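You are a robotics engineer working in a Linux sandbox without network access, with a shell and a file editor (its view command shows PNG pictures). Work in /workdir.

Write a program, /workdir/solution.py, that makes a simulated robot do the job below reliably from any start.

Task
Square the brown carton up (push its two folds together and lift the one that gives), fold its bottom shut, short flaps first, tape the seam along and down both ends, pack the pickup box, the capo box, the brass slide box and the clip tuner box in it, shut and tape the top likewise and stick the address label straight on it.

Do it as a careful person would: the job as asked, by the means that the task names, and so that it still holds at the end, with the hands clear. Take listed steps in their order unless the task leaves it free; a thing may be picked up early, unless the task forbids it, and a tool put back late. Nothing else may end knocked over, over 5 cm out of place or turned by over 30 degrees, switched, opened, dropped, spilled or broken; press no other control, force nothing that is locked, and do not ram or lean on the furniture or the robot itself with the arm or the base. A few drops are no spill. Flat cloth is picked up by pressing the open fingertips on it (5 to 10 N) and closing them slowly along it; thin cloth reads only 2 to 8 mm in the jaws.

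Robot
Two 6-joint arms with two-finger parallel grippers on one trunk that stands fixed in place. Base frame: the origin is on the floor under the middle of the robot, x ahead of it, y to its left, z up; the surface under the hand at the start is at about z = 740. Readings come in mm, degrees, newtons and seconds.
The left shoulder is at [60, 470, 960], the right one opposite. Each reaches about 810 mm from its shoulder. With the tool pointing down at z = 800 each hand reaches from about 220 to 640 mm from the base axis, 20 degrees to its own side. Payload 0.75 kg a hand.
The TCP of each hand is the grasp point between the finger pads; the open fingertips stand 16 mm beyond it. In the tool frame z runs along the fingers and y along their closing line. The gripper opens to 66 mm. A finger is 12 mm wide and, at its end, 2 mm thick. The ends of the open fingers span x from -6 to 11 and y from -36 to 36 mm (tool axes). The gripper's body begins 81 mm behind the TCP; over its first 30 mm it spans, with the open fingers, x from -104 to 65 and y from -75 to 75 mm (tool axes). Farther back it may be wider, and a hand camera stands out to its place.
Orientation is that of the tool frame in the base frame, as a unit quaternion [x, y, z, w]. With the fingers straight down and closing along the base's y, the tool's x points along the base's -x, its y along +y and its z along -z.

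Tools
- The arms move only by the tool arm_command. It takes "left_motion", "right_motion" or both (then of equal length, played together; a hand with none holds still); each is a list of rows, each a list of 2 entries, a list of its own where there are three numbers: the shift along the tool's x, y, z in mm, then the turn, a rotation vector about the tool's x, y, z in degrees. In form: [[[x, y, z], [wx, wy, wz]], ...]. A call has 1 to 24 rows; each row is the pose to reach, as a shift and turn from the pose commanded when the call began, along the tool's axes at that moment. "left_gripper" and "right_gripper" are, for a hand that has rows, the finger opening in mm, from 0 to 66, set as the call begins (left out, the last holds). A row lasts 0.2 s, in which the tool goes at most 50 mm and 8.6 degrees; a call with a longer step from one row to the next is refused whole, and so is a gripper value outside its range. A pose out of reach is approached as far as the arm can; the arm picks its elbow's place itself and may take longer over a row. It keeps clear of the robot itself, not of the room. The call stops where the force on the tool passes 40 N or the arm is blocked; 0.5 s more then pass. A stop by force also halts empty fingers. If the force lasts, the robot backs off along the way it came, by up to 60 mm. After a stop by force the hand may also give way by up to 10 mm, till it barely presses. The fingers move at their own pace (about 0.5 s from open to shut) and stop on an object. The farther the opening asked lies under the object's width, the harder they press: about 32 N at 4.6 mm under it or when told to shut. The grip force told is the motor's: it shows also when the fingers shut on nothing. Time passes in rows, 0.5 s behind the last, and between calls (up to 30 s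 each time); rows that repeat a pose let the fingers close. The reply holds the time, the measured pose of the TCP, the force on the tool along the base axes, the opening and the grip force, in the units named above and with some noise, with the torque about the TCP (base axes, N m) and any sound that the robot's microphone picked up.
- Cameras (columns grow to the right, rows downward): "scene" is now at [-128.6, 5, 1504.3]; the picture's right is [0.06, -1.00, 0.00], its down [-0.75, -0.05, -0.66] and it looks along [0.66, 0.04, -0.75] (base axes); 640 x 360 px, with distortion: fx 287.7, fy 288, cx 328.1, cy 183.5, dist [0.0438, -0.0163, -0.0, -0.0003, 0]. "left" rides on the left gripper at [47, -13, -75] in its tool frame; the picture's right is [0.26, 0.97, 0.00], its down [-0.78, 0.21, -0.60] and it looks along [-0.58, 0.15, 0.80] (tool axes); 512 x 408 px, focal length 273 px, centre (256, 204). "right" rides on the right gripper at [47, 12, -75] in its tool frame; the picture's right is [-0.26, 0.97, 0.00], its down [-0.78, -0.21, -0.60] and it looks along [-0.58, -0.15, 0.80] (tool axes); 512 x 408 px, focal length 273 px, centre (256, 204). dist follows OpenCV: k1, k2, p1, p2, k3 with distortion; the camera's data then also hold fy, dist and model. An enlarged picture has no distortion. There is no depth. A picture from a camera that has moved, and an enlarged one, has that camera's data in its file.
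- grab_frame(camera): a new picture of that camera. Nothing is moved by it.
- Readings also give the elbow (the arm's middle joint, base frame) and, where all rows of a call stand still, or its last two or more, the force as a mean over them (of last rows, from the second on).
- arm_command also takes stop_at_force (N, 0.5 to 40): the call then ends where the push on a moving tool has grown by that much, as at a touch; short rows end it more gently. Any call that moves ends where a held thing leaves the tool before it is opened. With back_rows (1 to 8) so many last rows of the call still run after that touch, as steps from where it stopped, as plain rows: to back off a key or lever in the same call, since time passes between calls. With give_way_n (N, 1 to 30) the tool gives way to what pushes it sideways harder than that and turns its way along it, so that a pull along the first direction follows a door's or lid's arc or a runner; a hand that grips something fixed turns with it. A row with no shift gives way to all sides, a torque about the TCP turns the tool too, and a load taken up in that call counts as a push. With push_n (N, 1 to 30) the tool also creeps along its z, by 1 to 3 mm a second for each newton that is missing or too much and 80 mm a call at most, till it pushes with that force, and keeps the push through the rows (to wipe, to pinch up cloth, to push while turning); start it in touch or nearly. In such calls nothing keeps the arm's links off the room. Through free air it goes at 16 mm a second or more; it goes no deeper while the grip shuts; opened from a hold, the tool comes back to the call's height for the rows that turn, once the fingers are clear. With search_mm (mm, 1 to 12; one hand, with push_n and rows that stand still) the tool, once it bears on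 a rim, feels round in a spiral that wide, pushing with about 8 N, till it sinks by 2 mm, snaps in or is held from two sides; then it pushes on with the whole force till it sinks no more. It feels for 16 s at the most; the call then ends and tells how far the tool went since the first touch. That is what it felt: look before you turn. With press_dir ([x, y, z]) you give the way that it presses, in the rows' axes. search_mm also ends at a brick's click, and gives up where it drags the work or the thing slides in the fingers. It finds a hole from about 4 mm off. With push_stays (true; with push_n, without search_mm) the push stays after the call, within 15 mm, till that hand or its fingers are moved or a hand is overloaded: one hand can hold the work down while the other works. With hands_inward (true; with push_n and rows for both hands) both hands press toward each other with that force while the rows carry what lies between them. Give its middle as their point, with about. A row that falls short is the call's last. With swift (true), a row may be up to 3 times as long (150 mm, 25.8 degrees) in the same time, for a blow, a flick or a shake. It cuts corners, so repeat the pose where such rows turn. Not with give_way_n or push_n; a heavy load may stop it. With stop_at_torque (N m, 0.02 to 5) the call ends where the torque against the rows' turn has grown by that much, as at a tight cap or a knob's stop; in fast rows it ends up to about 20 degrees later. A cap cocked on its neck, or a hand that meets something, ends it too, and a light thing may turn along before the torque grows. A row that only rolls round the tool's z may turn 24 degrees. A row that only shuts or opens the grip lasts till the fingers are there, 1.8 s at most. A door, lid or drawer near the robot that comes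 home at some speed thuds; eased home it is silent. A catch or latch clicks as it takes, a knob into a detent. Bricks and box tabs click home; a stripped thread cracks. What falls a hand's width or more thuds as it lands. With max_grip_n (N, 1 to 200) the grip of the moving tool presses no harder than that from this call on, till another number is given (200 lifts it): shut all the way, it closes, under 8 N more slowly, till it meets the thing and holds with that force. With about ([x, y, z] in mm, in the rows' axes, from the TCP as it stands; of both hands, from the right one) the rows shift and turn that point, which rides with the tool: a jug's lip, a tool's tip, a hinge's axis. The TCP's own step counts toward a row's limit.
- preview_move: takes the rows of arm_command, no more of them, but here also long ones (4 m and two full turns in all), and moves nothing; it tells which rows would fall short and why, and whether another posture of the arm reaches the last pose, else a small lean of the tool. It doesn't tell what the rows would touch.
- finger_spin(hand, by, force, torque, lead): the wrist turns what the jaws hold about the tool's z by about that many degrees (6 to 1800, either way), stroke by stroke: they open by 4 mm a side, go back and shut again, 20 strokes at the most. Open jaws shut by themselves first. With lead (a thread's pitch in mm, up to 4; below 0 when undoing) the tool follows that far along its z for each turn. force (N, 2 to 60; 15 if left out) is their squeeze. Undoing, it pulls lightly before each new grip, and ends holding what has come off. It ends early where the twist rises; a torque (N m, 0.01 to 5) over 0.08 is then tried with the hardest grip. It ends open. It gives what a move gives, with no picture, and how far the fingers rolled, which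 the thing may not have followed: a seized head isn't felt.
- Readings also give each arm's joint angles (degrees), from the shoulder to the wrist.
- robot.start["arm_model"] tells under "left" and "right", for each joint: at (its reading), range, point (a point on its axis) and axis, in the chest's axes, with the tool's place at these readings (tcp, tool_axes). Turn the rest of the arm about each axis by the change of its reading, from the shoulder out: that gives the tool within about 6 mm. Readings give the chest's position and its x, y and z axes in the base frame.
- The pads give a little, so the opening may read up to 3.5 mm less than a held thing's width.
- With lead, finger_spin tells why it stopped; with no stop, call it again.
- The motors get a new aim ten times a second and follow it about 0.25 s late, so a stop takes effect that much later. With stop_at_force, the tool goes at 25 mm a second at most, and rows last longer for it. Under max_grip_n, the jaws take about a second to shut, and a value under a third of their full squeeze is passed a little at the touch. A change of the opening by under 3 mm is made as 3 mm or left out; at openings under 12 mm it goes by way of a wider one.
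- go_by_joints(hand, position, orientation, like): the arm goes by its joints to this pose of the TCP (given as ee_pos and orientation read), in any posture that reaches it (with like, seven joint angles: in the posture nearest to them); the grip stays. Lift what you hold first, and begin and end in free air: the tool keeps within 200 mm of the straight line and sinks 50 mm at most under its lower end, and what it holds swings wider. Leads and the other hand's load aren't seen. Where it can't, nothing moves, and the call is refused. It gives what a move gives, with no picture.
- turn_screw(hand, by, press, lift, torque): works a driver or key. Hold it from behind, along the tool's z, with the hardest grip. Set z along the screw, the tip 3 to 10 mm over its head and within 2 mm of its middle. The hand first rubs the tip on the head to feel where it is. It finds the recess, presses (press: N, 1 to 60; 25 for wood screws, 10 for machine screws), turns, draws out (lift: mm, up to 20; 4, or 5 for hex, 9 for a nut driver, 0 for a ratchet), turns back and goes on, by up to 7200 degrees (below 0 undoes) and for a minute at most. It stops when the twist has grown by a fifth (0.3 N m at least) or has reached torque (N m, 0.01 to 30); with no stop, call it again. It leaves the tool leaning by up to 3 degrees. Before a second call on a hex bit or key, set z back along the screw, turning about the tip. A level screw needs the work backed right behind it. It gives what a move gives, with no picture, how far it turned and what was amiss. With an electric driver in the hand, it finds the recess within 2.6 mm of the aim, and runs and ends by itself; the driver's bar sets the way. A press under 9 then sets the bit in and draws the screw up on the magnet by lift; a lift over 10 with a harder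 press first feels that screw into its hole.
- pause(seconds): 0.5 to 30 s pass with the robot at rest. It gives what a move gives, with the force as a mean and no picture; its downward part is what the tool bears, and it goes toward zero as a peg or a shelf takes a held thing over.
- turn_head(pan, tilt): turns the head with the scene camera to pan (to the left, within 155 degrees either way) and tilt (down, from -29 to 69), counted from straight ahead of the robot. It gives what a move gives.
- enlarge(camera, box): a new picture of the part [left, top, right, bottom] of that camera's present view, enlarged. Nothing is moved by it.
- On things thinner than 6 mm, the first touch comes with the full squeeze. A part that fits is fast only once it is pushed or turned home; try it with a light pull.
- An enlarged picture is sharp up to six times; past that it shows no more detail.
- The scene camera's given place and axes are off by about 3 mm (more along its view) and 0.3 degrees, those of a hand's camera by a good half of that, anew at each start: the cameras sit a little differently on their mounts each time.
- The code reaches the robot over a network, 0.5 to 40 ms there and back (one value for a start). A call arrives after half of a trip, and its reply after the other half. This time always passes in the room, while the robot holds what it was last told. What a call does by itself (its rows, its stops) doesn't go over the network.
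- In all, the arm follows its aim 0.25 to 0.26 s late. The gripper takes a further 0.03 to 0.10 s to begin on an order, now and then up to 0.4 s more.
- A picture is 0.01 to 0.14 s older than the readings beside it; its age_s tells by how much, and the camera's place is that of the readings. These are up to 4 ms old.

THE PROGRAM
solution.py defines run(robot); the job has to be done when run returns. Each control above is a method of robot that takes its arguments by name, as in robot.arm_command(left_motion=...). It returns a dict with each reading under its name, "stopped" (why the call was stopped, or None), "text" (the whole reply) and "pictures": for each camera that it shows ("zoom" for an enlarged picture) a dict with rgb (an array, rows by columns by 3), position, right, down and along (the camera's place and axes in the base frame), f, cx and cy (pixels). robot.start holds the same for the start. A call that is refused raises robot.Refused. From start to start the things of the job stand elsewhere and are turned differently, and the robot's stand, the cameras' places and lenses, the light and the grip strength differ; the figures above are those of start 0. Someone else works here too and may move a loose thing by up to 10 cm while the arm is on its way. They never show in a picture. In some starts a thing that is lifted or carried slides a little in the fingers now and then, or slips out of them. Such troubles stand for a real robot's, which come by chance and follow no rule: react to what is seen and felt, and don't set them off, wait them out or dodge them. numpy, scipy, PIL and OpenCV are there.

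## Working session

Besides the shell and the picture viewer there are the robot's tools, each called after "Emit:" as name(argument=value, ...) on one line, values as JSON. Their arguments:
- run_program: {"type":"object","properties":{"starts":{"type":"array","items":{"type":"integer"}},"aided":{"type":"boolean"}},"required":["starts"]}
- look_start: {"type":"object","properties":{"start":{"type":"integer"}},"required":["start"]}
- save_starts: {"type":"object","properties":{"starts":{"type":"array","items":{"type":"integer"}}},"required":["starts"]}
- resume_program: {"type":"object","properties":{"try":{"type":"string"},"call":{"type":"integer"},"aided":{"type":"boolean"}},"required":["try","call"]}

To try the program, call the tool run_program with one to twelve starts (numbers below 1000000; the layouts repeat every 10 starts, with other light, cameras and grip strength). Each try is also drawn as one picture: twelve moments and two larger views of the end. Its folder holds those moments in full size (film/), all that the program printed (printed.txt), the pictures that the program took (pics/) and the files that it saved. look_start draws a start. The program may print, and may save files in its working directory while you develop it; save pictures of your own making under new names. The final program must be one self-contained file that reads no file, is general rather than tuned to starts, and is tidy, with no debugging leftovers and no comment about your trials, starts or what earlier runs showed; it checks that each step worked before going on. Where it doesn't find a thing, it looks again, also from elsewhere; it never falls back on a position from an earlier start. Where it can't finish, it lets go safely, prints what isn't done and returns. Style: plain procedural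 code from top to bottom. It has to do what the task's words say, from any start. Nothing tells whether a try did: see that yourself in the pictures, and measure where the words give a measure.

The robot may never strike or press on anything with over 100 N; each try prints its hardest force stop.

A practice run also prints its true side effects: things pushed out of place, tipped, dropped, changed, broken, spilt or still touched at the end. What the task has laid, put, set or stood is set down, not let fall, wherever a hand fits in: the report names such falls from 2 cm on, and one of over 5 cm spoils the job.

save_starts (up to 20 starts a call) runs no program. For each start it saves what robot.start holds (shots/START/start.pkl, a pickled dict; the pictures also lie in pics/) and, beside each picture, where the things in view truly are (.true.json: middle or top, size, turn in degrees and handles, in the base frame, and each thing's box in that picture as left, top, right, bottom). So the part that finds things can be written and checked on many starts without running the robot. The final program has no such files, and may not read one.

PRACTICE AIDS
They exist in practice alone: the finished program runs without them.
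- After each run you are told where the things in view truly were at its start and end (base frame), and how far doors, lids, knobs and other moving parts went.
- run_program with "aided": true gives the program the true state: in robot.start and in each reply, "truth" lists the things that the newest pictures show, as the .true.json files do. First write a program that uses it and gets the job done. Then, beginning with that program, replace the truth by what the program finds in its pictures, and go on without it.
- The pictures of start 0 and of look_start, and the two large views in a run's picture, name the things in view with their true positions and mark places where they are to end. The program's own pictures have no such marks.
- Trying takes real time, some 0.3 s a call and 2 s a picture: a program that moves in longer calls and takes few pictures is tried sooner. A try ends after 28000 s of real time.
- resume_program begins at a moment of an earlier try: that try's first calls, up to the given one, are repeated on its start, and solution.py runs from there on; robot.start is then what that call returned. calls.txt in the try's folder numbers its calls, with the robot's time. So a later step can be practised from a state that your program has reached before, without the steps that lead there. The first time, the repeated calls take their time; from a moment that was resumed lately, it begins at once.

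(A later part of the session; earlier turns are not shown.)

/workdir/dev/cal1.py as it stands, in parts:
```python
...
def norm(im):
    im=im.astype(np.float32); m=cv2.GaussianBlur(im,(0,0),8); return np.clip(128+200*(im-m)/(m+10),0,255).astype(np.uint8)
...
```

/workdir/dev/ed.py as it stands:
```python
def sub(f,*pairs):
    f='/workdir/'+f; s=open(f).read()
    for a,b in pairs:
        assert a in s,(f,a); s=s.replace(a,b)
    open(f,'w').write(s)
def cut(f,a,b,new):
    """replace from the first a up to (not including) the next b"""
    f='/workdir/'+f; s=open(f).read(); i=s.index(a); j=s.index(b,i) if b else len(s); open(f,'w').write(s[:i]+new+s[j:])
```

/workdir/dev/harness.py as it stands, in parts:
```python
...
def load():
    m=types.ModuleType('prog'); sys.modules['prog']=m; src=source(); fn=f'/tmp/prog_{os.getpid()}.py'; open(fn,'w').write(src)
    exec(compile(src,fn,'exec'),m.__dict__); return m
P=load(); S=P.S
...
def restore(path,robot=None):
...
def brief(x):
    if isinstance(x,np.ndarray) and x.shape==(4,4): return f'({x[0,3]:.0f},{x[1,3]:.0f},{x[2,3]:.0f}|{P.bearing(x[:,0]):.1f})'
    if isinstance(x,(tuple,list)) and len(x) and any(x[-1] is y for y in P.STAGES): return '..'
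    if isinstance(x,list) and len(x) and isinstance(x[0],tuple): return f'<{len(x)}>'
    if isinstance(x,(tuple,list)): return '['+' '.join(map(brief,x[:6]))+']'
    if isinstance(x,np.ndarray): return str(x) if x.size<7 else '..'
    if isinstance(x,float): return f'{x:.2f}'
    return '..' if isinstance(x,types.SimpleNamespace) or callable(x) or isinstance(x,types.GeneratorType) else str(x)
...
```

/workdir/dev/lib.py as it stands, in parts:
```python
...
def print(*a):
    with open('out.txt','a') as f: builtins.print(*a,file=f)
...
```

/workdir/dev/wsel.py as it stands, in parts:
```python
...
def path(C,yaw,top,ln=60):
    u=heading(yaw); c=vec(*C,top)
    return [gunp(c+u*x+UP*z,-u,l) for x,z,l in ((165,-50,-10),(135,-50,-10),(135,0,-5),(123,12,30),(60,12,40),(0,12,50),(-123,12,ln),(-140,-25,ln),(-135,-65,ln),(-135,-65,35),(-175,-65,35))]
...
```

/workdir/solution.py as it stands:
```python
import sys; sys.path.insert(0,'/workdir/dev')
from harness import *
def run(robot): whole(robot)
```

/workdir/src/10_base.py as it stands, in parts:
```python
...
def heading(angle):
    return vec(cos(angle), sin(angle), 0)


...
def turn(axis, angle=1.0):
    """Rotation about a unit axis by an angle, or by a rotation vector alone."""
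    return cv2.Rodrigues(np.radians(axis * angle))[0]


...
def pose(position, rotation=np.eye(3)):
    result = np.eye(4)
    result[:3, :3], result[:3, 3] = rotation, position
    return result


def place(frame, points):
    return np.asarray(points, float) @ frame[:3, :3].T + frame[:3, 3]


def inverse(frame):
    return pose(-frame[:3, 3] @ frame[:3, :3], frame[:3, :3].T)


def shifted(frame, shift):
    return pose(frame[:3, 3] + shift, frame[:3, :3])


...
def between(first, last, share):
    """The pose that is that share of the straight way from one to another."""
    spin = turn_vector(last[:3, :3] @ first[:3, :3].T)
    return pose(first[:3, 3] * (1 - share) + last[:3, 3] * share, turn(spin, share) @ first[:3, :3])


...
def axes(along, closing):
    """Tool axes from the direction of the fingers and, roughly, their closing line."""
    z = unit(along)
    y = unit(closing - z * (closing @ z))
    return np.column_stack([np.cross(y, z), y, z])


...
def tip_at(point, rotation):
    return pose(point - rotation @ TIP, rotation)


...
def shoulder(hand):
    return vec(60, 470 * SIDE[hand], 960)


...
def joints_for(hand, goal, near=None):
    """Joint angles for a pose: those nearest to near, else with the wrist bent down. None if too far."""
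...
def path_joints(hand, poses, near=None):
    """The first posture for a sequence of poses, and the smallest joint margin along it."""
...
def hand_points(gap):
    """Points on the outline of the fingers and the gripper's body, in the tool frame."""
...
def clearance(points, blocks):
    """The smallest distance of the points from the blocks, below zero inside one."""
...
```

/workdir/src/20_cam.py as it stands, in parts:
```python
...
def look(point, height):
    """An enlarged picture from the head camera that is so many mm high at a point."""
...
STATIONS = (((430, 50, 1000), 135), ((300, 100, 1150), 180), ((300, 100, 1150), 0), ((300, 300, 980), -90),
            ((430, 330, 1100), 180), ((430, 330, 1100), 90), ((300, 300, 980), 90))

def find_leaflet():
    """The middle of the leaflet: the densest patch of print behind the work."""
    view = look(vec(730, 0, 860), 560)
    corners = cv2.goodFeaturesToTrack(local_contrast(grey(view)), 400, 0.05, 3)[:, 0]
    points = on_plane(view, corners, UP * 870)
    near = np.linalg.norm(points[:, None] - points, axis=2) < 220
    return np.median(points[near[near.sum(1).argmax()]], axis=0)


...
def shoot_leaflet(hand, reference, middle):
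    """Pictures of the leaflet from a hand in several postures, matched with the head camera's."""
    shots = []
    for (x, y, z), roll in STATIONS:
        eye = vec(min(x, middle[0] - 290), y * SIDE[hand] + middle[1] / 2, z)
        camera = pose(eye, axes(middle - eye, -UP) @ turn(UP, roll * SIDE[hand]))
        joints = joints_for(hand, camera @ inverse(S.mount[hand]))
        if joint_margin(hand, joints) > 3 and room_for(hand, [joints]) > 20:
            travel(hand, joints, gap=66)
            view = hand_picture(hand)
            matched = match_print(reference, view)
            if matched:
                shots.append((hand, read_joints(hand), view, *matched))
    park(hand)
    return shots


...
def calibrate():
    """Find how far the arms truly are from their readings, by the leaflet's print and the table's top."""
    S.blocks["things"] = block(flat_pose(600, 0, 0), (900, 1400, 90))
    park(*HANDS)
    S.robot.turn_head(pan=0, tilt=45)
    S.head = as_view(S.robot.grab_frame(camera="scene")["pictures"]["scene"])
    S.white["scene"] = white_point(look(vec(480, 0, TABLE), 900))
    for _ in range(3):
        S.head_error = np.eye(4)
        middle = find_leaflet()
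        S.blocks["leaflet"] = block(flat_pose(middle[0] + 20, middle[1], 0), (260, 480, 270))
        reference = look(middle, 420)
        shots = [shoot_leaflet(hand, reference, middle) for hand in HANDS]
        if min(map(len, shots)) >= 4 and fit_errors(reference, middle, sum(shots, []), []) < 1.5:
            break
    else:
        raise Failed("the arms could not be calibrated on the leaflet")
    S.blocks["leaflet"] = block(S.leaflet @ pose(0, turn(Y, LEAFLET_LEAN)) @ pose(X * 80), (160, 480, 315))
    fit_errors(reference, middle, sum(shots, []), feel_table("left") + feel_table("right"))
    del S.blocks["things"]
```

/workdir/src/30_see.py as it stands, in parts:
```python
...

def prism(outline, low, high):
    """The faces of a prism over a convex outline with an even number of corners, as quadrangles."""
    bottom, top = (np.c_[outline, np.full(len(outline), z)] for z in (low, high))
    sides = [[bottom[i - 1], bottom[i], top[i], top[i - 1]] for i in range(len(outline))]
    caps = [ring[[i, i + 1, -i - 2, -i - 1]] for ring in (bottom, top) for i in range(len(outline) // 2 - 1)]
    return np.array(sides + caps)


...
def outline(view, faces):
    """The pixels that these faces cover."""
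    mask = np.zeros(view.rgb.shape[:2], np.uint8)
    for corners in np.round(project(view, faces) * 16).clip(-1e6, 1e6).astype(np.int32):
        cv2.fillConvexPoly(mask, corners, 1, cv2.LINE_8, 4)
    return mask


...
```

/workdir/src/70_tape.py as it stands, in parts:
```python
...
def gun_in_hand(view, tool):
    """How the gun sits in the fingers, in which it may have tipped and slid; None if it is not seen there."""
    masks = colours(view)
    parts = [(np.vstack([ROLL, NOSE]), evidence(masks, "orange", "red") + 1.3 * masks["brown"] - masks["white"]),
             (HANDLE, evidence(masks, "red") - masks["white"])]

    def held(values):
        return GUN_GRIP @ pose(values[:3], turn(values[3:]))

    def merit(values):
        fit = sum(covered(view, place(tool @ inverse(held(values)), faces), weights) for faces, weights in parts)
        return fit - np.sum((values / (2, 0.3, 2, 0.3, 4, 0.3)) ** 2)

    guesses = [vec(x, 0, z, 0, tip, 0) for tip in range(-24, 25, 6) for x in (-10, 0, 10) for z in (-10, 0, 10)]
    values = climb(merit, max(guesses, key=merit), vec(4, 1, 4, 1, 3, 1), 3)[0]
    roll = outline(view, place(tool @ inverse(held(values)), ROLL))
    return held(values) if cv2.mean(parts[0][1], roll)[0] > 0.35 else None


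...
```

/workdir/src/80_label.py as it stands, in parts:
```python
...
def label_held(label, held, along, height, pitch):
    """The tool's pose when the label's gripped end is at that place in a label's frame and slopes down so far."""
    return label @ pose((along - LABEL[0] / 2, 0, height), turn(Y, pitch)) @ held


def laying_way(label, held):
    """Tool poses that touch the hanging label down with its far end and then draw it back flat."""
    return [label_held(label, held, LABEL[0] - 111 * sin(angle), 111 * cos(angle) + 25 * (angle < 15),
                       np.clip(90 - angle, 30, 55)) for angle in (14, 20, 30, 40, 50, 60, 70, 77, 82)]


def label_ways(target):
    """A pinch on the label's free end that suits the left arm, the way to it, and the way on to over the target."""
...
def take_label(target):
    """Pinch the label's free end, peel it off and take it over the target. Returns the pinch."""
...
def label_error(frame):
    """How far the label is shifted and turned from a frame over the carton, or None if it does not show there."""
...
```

```bash
cd /workdir && tail -5 runs/130_start527/out.txt | cut -c1-250; awk '$1>=618 && $1<=640' runs/130_start527/calls.txt | tr '\n' ';'; ls runs/130_start527 | grep ck_6; python - <<'E'
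import sys; sys.path.insert(0,'/workdir/dev')
from harness import *
import glob
f=sorted(glob.glob('/workdir/runs/130_start527/ck_*take_label.pkl'))[0]; restore(f.split('runs/')[1])
g=sorted(glob.glob('/workdir/runs/130_start527/ck_*label_error.pkl'))[0]; d=pickle.load(open(g,'rb'))['S']
S.label=d['label']; S.blocks.pop('label',None)
target=S.blocks['carton'][0]@P.pose(P.UP*103)@P.LABEL_ON_TOP
held,reach,carry=P.label_ways(target)
q=None
for T in reach+carry+P.laying_way(target,held)[:1]:
    q=P.joints_for('left',T,q); print(T[:3,3],'wrist',P.place(T,-P.WRIST*P.UP),q)
E
```

```text
510 s7 513:shift_carton 524:short(0) 532:short(2) 540:long(3) 553:long(1) 563:hold_shut 570:take_gun press[-17.8   5.    7.3] F-7.1 585:start_tape 593:end_tape 614:is_taped=True  @[444  13] -36.0
  [629] left hand out of reach, approached as far as the arm can : row 5 (row 5: the arm would meet the robot's body; short by 6.0 mm and 0.0 degrees)
622 s8 623:take_label 641:label_error=[2.9 1.4 0.1] 
650 s9 653:label_error=[ 0.9 -1.4 -0.5] 
Done: the carton is packed, taped and labelled.
618 1267.7 s arm_command;619 1268.7 s pause;620 1268.7 s grab_frame;621 1274.1 s arm_command;622 1275.8 s arm_command;623 1275.8 s enlarge;624 1276.8 s arm_command;625 1277.5 s arm_command;626 1277.5 s enlarge;627 1277.5 s enlarge;628 1283.1 s arm_command;629 1284.7 s arm_command;630 1284.7 s enlarge;631 1286.8 s arm_command;632 1288.4 s arm_command;633 1290.1 s arm_command;634 1295.4 s arm_command;635 1300.8 s arm_command;636 1301.7 s arm_command;637 1301.7 s enlarge;638 1301.7 s enlarge;639 1304.5 s arm_command;640 1309.4 s arm_command;ck_614_is_taped.pkl
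ck_622_step8.pkl
ck_623_take_label.pkl
ck_641_label_error.pkl
ck_650_step9.pkl
ck_653_label_error.pkl
ck_668_end.pkl
[332.1 444.5 885.5] wrist [174.5 559.6 927.9] [-36.6  17.1 163.3 107.3  77.3 -81.6]
[335.1 444.5 820.5] wrist [177.5 559.6 862.9] [-36.1  40.7 157.9 110.7  83.4 -99. ]
[367.1 444.4 820.5] wrist [209.5 559.5 862.9] [-29.8  38.5 153.3 116.   82.2 -92.1]
[345.1 444.5 837.5] wrist [187.5 559.5 879.9] [-33.8  34.3 158.2 112.1  81.7 -93.1]
[342.4 444.5 916.1] wrist [201.  559.5 997.8] [-30.9  -6.4 158.7  95.3  59.1 -41. ]
[427.7 444.3 996.5] wrist [ 312.4  559.1 1112.2] [-18.2  -9.4 130.1  66.2  52.2  16.3]
[431.6 348.  999.3] wrist [ 335.4  474.9 1119.9] [  0.1  -8.4 127.5  64.5  44.5  26.2]
[ 435.4  251.8 1002.1] wrist [ 360.   388.1 1127. ] [ 16.2  -2.4 119.4  60.2  39.3  37.2]
[ 439.3  155.6 1004.9] wrist [ 385.8  298.6 1133.5] [ 28.4   7.2 106.   53.4  38.8  48.8]
[ 443.2   59.3 1007.6] wrist [ 412.3  206.2 1139.3] [37.3 19.7 86.8 45.9 43.3 60.2]
[ 447.1  -36.9 1010.4] wrist [ 439.2  111.  1144.4] [43.8 37.  57.3 38.8 54.4 72. ]
[447.1 -36.9 980.4] wrist [ 439.2  111.  1114.4] [43.8 37.8 61.6 41.3 50.4 67.9]
```

```bash
cd /workdir && cat > tmp/v.py <<'E'
import sys; sys.path.insert(0,'/workdir/dev')
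from harness import *
from prog import *
for n in range(320,330):
    f=sorted(glob.glob(f'/workdir/runs/124_start{n}/ck_*take_label.pkl'))[0]; restore(f.split('runs/')[1])
    g=sorted(glob.glob(f'/workdir/runs/124_start{n}/ck_*label_error.pkl'))[0]; d=pickle.load(open(g,'rb'))['S']
    S.label=d['label']; S.blocks=d['blocks']; S.blocks.pop('label',None)
    target=S.blocks['carton'][0]@P.pose(P.UP*103)@P.LABEL_ON_TOP
    options=[]
    for oblique, pitch, side in product(range(-70, -9, 5), (15, 22, 30, 38), (1, -1)):
        held = tip_at(X * 11, axes(heading(oblique), UP * side))
        reach = [label_held(S.label, held, along, height, pitch) for along, height in ((-35, 70), (-32, 5), (0, 5))]
        peel = [label_held(S.label, held, *where) for where in ((-22, 22, pitch), (-25, 100, 30))]
        lay = laying_way(target, held)
        high, over = label_held(S.label, held, 60, 180, 45), shifted(lay[0], UP * 30)
        across = [between(high, over, share) for share in np.linspace(0, 1, 6)]
        margin = path_joints("left", reach + peel + across + lay)[1]
        room = clearance(np.vstack([place(tool, hand_points(24)[8:]) for tool in reach + peel]), S.blocks.values())
        rad=np.linalg.norm((place(reach[1],-WRIST*UP)-shoulder('left'))[:2])
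        options.append((min(margin, 15) + 2 * min(room, 10) - abs(oblique + 25) / 10 - pitch / 10,oblique,pitch,side,margin,room,rad))
    a=max(options); b=max(options,key=lambda o:o[0]+min(o[-1]-165,0)/4)
    print(n,brief(S.label),np.array(a),np.array(b))
E
python tmp/v.py; grep -h "out of reach" runs/1[12]*_start*/out.txt | cut -c1-200 | sort | uniq -c | head
```

```text
      1   [464] right hand out of reach, approached as far as the arm can : row 1 (row 1: the arm can't take that pose from this posture; short by 4.0 mm and 0.0 degrees)
      1   [480] right hand out of reach, approached as far as the arm can : row 1 (row 1: the arm can't take that pose from this posture; short by 3.0 mm and 0.0 degrees)
      1   [497] right hand out of reach, approached as far as the arm can : row 2 (row 2: the arm can't take that pose from this posture; short by 5.0 mm and 1.0 degrees)
      1   [513] right hand out of reach, approached as far as the arm can : row 1 (row 1: the arm can't take that pose from this posture; short by 5.0 mm and 1.0 degrees)
      1   [685] left hand out of reach, approached as far as the arm can : row 6 (row 6: the arm would meet the robot's body; short by 13.0 mm and 0.0 degrees)
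      3 Trouble in the step 'pack the boxes': the brass slide box is out of reach.
```

```bash
cd /workdir && tail -10 out.txt; grep -l "robot's body" runs/*/out.txt
```

```text
320 (461,447,815|-14.9) [ 33.  -30.   15.   -1.   18.8  15.9 231.8] [ 33.  -30.   15.   -1.   18.8  15.9 231.8]
321 (396,475,815|23.6) [ 22.7 -70.   30.   -1.   10.2  10.7 182.2] [ 22.7 -70.   30.   -1.   10.2  10.7 182.2]
322 (562,329,815|23.9) [ 30.5 -55.   15.   -1.   16.   12.9 256.8] [ 30.5 -55.   15.   -1.   16.   12.9 256.8]
323 (465,442,815|0.1) [ 32.5 -35.   15.   -1.   19.4  15.8 182.6] [ 32.5 -35.   15.   -1.   19.4  15.8 182.6]
324 (561,417,815|-30.4) [ 33.  -30.   15.   -1.   19.4  15.9 373.6] [ 33.  -30.   15.   -1.   19.4  15.9 373.6]
325 (525,437,815|-0.1) [ 33.  -30.   15.   -1.   20.9  15.9 220. ] [ 33.  -30.   15.   -1.   20.9  15.9 220. ]
326 (442,472,815|15.4) [ 30.8 -45.   22.   -1.   16.6  13.5 157.7] [ 30.3 -50.   22.   -1.   20.1  13.5 174.3]
327 (430,434,815|-0.3) [ 32.5 -35.   15.   -1.   15.7  10.3 150.5] [ 31.3 -40.   22.   -1.   19.7  13.6 173. ]
328 (375,440,815|0.2) [ 28.  -65.   30.   -1.   16.6  10.8 226.4] [ 28.  -65.   30.   -1.   16.6  10.8 226.4]
329 (569,401,815|-0.3) [ 32.5 -35.   15.   -1.   20.6  15.8 266.7] [ 32.5 -35.   15.   -1.   20.6  15.8 266.7]
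runs/023_start0/out.txt
runs/070_start101/out.txt
runs/100_start108/out.txt
runs/102_start108/out.txt
runs/103_start119/out.txt
runs/119_start317/out.txt
runs/130_start527/out.txt
```

```bash
cd /workdir && python - <<'E'
import sys; sys.path.insert(0,'dev')
from ed import *
sub('src/80_label.py',('''        options.append((min(margin, 15) + 2 * min(room, 10) - abs(oblique + 25) / 10 - pitch / 10,
''','''        cramped = max(165 - np.linalg.norm((place(reach[1], -WRIST * UP) - shoulder("left"))[:2]), 0)
        options.append((min(margin, 15) + 2 * min(room, 10) - cramped / 4 - abs(oblique + 25) / 10 - pitch / 10,
'''))
sub('src/20_cam.py',('''def find_leaflet():
    """The middle of the leaflet: the densest patch of print behind the work."""
    view = look(vec(730, 0, 860), 560)''','''def find_leaflet(aside):
    """The middle of the leaflet: the densest patch of print behind the work."""
    view = look(vec(730, aside, 860), 560)'''),
('''    for _ in range(3):
        S.head_error = np.eye(4)
        middle = find_leaflet()''','''    for aside in (0, -250, 250):
        S.head_error = np.eye(4)
        middle = find_leaflet(aside)'''))
E
for f in src/30_see.py src/40_find.py src/50_boxes.py src/90_run.py src/20_cam.py src/45_carton.py src/60_square.py src/65_flaps.py src/70_tape.py src/75_flip.py src/80_label.py; do head -3 $f | cat -A | cut -c1-30 | tr '\n' '|'; echo " $f"; done
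cat src/*.py > tmp/final.py; python - <<'E'
import ast,re,collections
s=open('/workdir/tmp/final.py').read(); t=ast.parse(s)
names=collections.Counter(n.id for n in ast.walk(t) if isinstance(n,ast.Name) and isinstance(n.ctx,ast.Load))
defs=[n.name for n in t.body if isinstance(n,(ast.FunctionDef,ast.ClassDef))]
defs+=[x.id for n in t.body if isinstance(n,ast.Assign) for tg in n.targets for x in ast.walk(tg) if isinstance(x,ast.Name)]
defs+=[a.asname or a.name.split('.')[0] for n in t.body if isinstance(n,(ast.Import,ast.ImportFrom)) for a in n.names]
print('unused',[d for d in defs if not names[d]]); print('dups',[d for d,c in collections.Counter(defs).items() if c>1])
for f in ast.walk(t):
    if isinstance(f,ast.FunctionDef):
        st={n.id for n in ast.walk(f) if isinstance(n,ast.Name) and isinstance(n.ctx,ast.Store)}|{a.arg for a in f.args.args}
        ld={n.id for n in ast.walk(f) if isinstance(n,ast.Name) and isinstance(n.ctx,ast.Load)}
        if st-ld-{'_'}: print(f.name,'unused local',st-ld-{'_'})
        if st&set(defs): print(f.name,'shadows',st&set(defs))
attrs=collections.Counter(re.findall(r'\bS\.(\w+)',s)); print({k:v for k,v in attrs.items() if v<3})
print([l for l in s.split('\n') if len(l)>120 or l!=l.rstrip()]); print(re.findall(r'.*(?:open\(|print\(|truth|pickle|import ).*',s))
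print([m.start() for m in re.finditer(r'[^\n]\n\n# ---',s)], len(s.split('\n')))
E
```

```text
$|# ----------------------------|$| src/30_see.py
$|# ----------------------------|$| src/40_find.py
$|$|# ----------------------------| src/50_boxes.py
$|# ----------------------------|$| src/90_run.py
$|# ----------------------------|$| src/20_cam.py
$|$|# ----------------------------| src/45_carton.py
$|$|# ----------------------------| src/60_square.py
$|$|# ----------------------------| src/65_flaps.py
$|$|# ----------------------------| src/70_tape.py
$|$|# ----------------------------| src/75_flip.py
$|$|# ----------------------------| src/80_label.py
unused ['run']
dups []
shoot_leaflet shadows {'roll'}
prism shadows {'outline'}
gun_in_hand shadows {'roll'}
{'mount_error': 2, 'backdrop': 2, 'backdrop_masks': 2, 'table_edge': 2}
[]
['from itertools import cycle, product', 'from types import SimpleNamespace', 'import cv2', 'import numpy as np', 'from scipy.optimize import least_squares, minimize', 'from scipy.spatial.transform import Rotation', 'def match_print(reference, view):', '            matched = match_print(reference, view)', 'def place_to_open(fold):', '        angle, goal = 2.5 if angle < 6 else angle, place_to_open(fold)', '            print(f"Trouble in the step \'{name}\': {trouble}.")', '            print("Not done:", "; ".join(name for name, _ in STEPS[index:]) + ".")', '    print("Done: the carton is packed, taped and labelled.")']
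[27089, 94820] 2089
```

```bash
cd /workdir && python - <<'E'
import sys; sys.path.insert(0,'dev')
from ed import *
sub('src/20_cam.py',('for (x, y, z), roll in STATIONS','for (x, y, z), spin in STATIONS'),('turn(UP, roll * SIDE[hand])','turn(UP, spin * SIDE[hand])'))
sub('src/30_see.py',('def prism(outline, low, high):','def prism(section, low, high):'),('over a convex outline with','over a convex section with'),
 ('np.c_[outline, np.full(len(outline), z)]','np.c_[section, np.full(len(section), z)]'),('range(len(outline))]','range(len(section))]'),('range(len(outline) // 2 - 1)','range(len(section) // 2 - 1)'))
sub('src/70_tape.py',('    roll = outline(view, place(tool @ inverse(held(values)), ROLL))','    pixels = outline(view, place(tool @ inverse(held(values)), ROLL))'),('cv2.mean(parts[0][1], roll)','cv2.mean(parts[0][1], pixels)'))
for f in ('src/30_see.py','src/90_run.py'):
    s=open(f).read(); open(f,'w').write('\n'+s)
E
cat src/*.py > solution.py; cp solution.py tmp/solution_v3.py; python - <<'E'
import re
s=open('/workdir/solution.py').read(); compile(s,'s','exec')
print([l for l in s.split('\n') if len(l)>120], re.findall(r'[^\n]\n\n# ---',s), re.findall(r'\n\n\n\n',s)); print([l for l in s.split('\n') if '#' in l and '# ---' not in l])
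E
```

```text
[] [] []
['# What the program knows about the robot and the room; filled in by run().', 'STIFFNESS = vec(80, 250, 250, 60, 100, 20)          # N m per radian', 'FRICTION = vec(0.28, 0.1, 0.21, 0.09, 0.1, 0.36)    # degrees of lag without load', "# Places and rolls of a hand's camera, on its own side, from which it looks at the leaflet.", '# Ranges of hue (degrees) and saturation, in logarithmic colour ratios with white at zero.', "# The tape gun's frame has its origin in the roller, x from the handle to the roller, z along the axle.", "# Heights over the table of the flaps' hinges: standing on the open top flaps, and on the taped bottom.", "# The flaps' inward directions in the carton's frame, whose x runs along the seam.", '# How far the flaps stand folded in at the stages of shutting them.', '# From postures like this one the wrist can roll the gun the short way round to the carton.', '# Where the label goes: along the middle of the front flap.']
```

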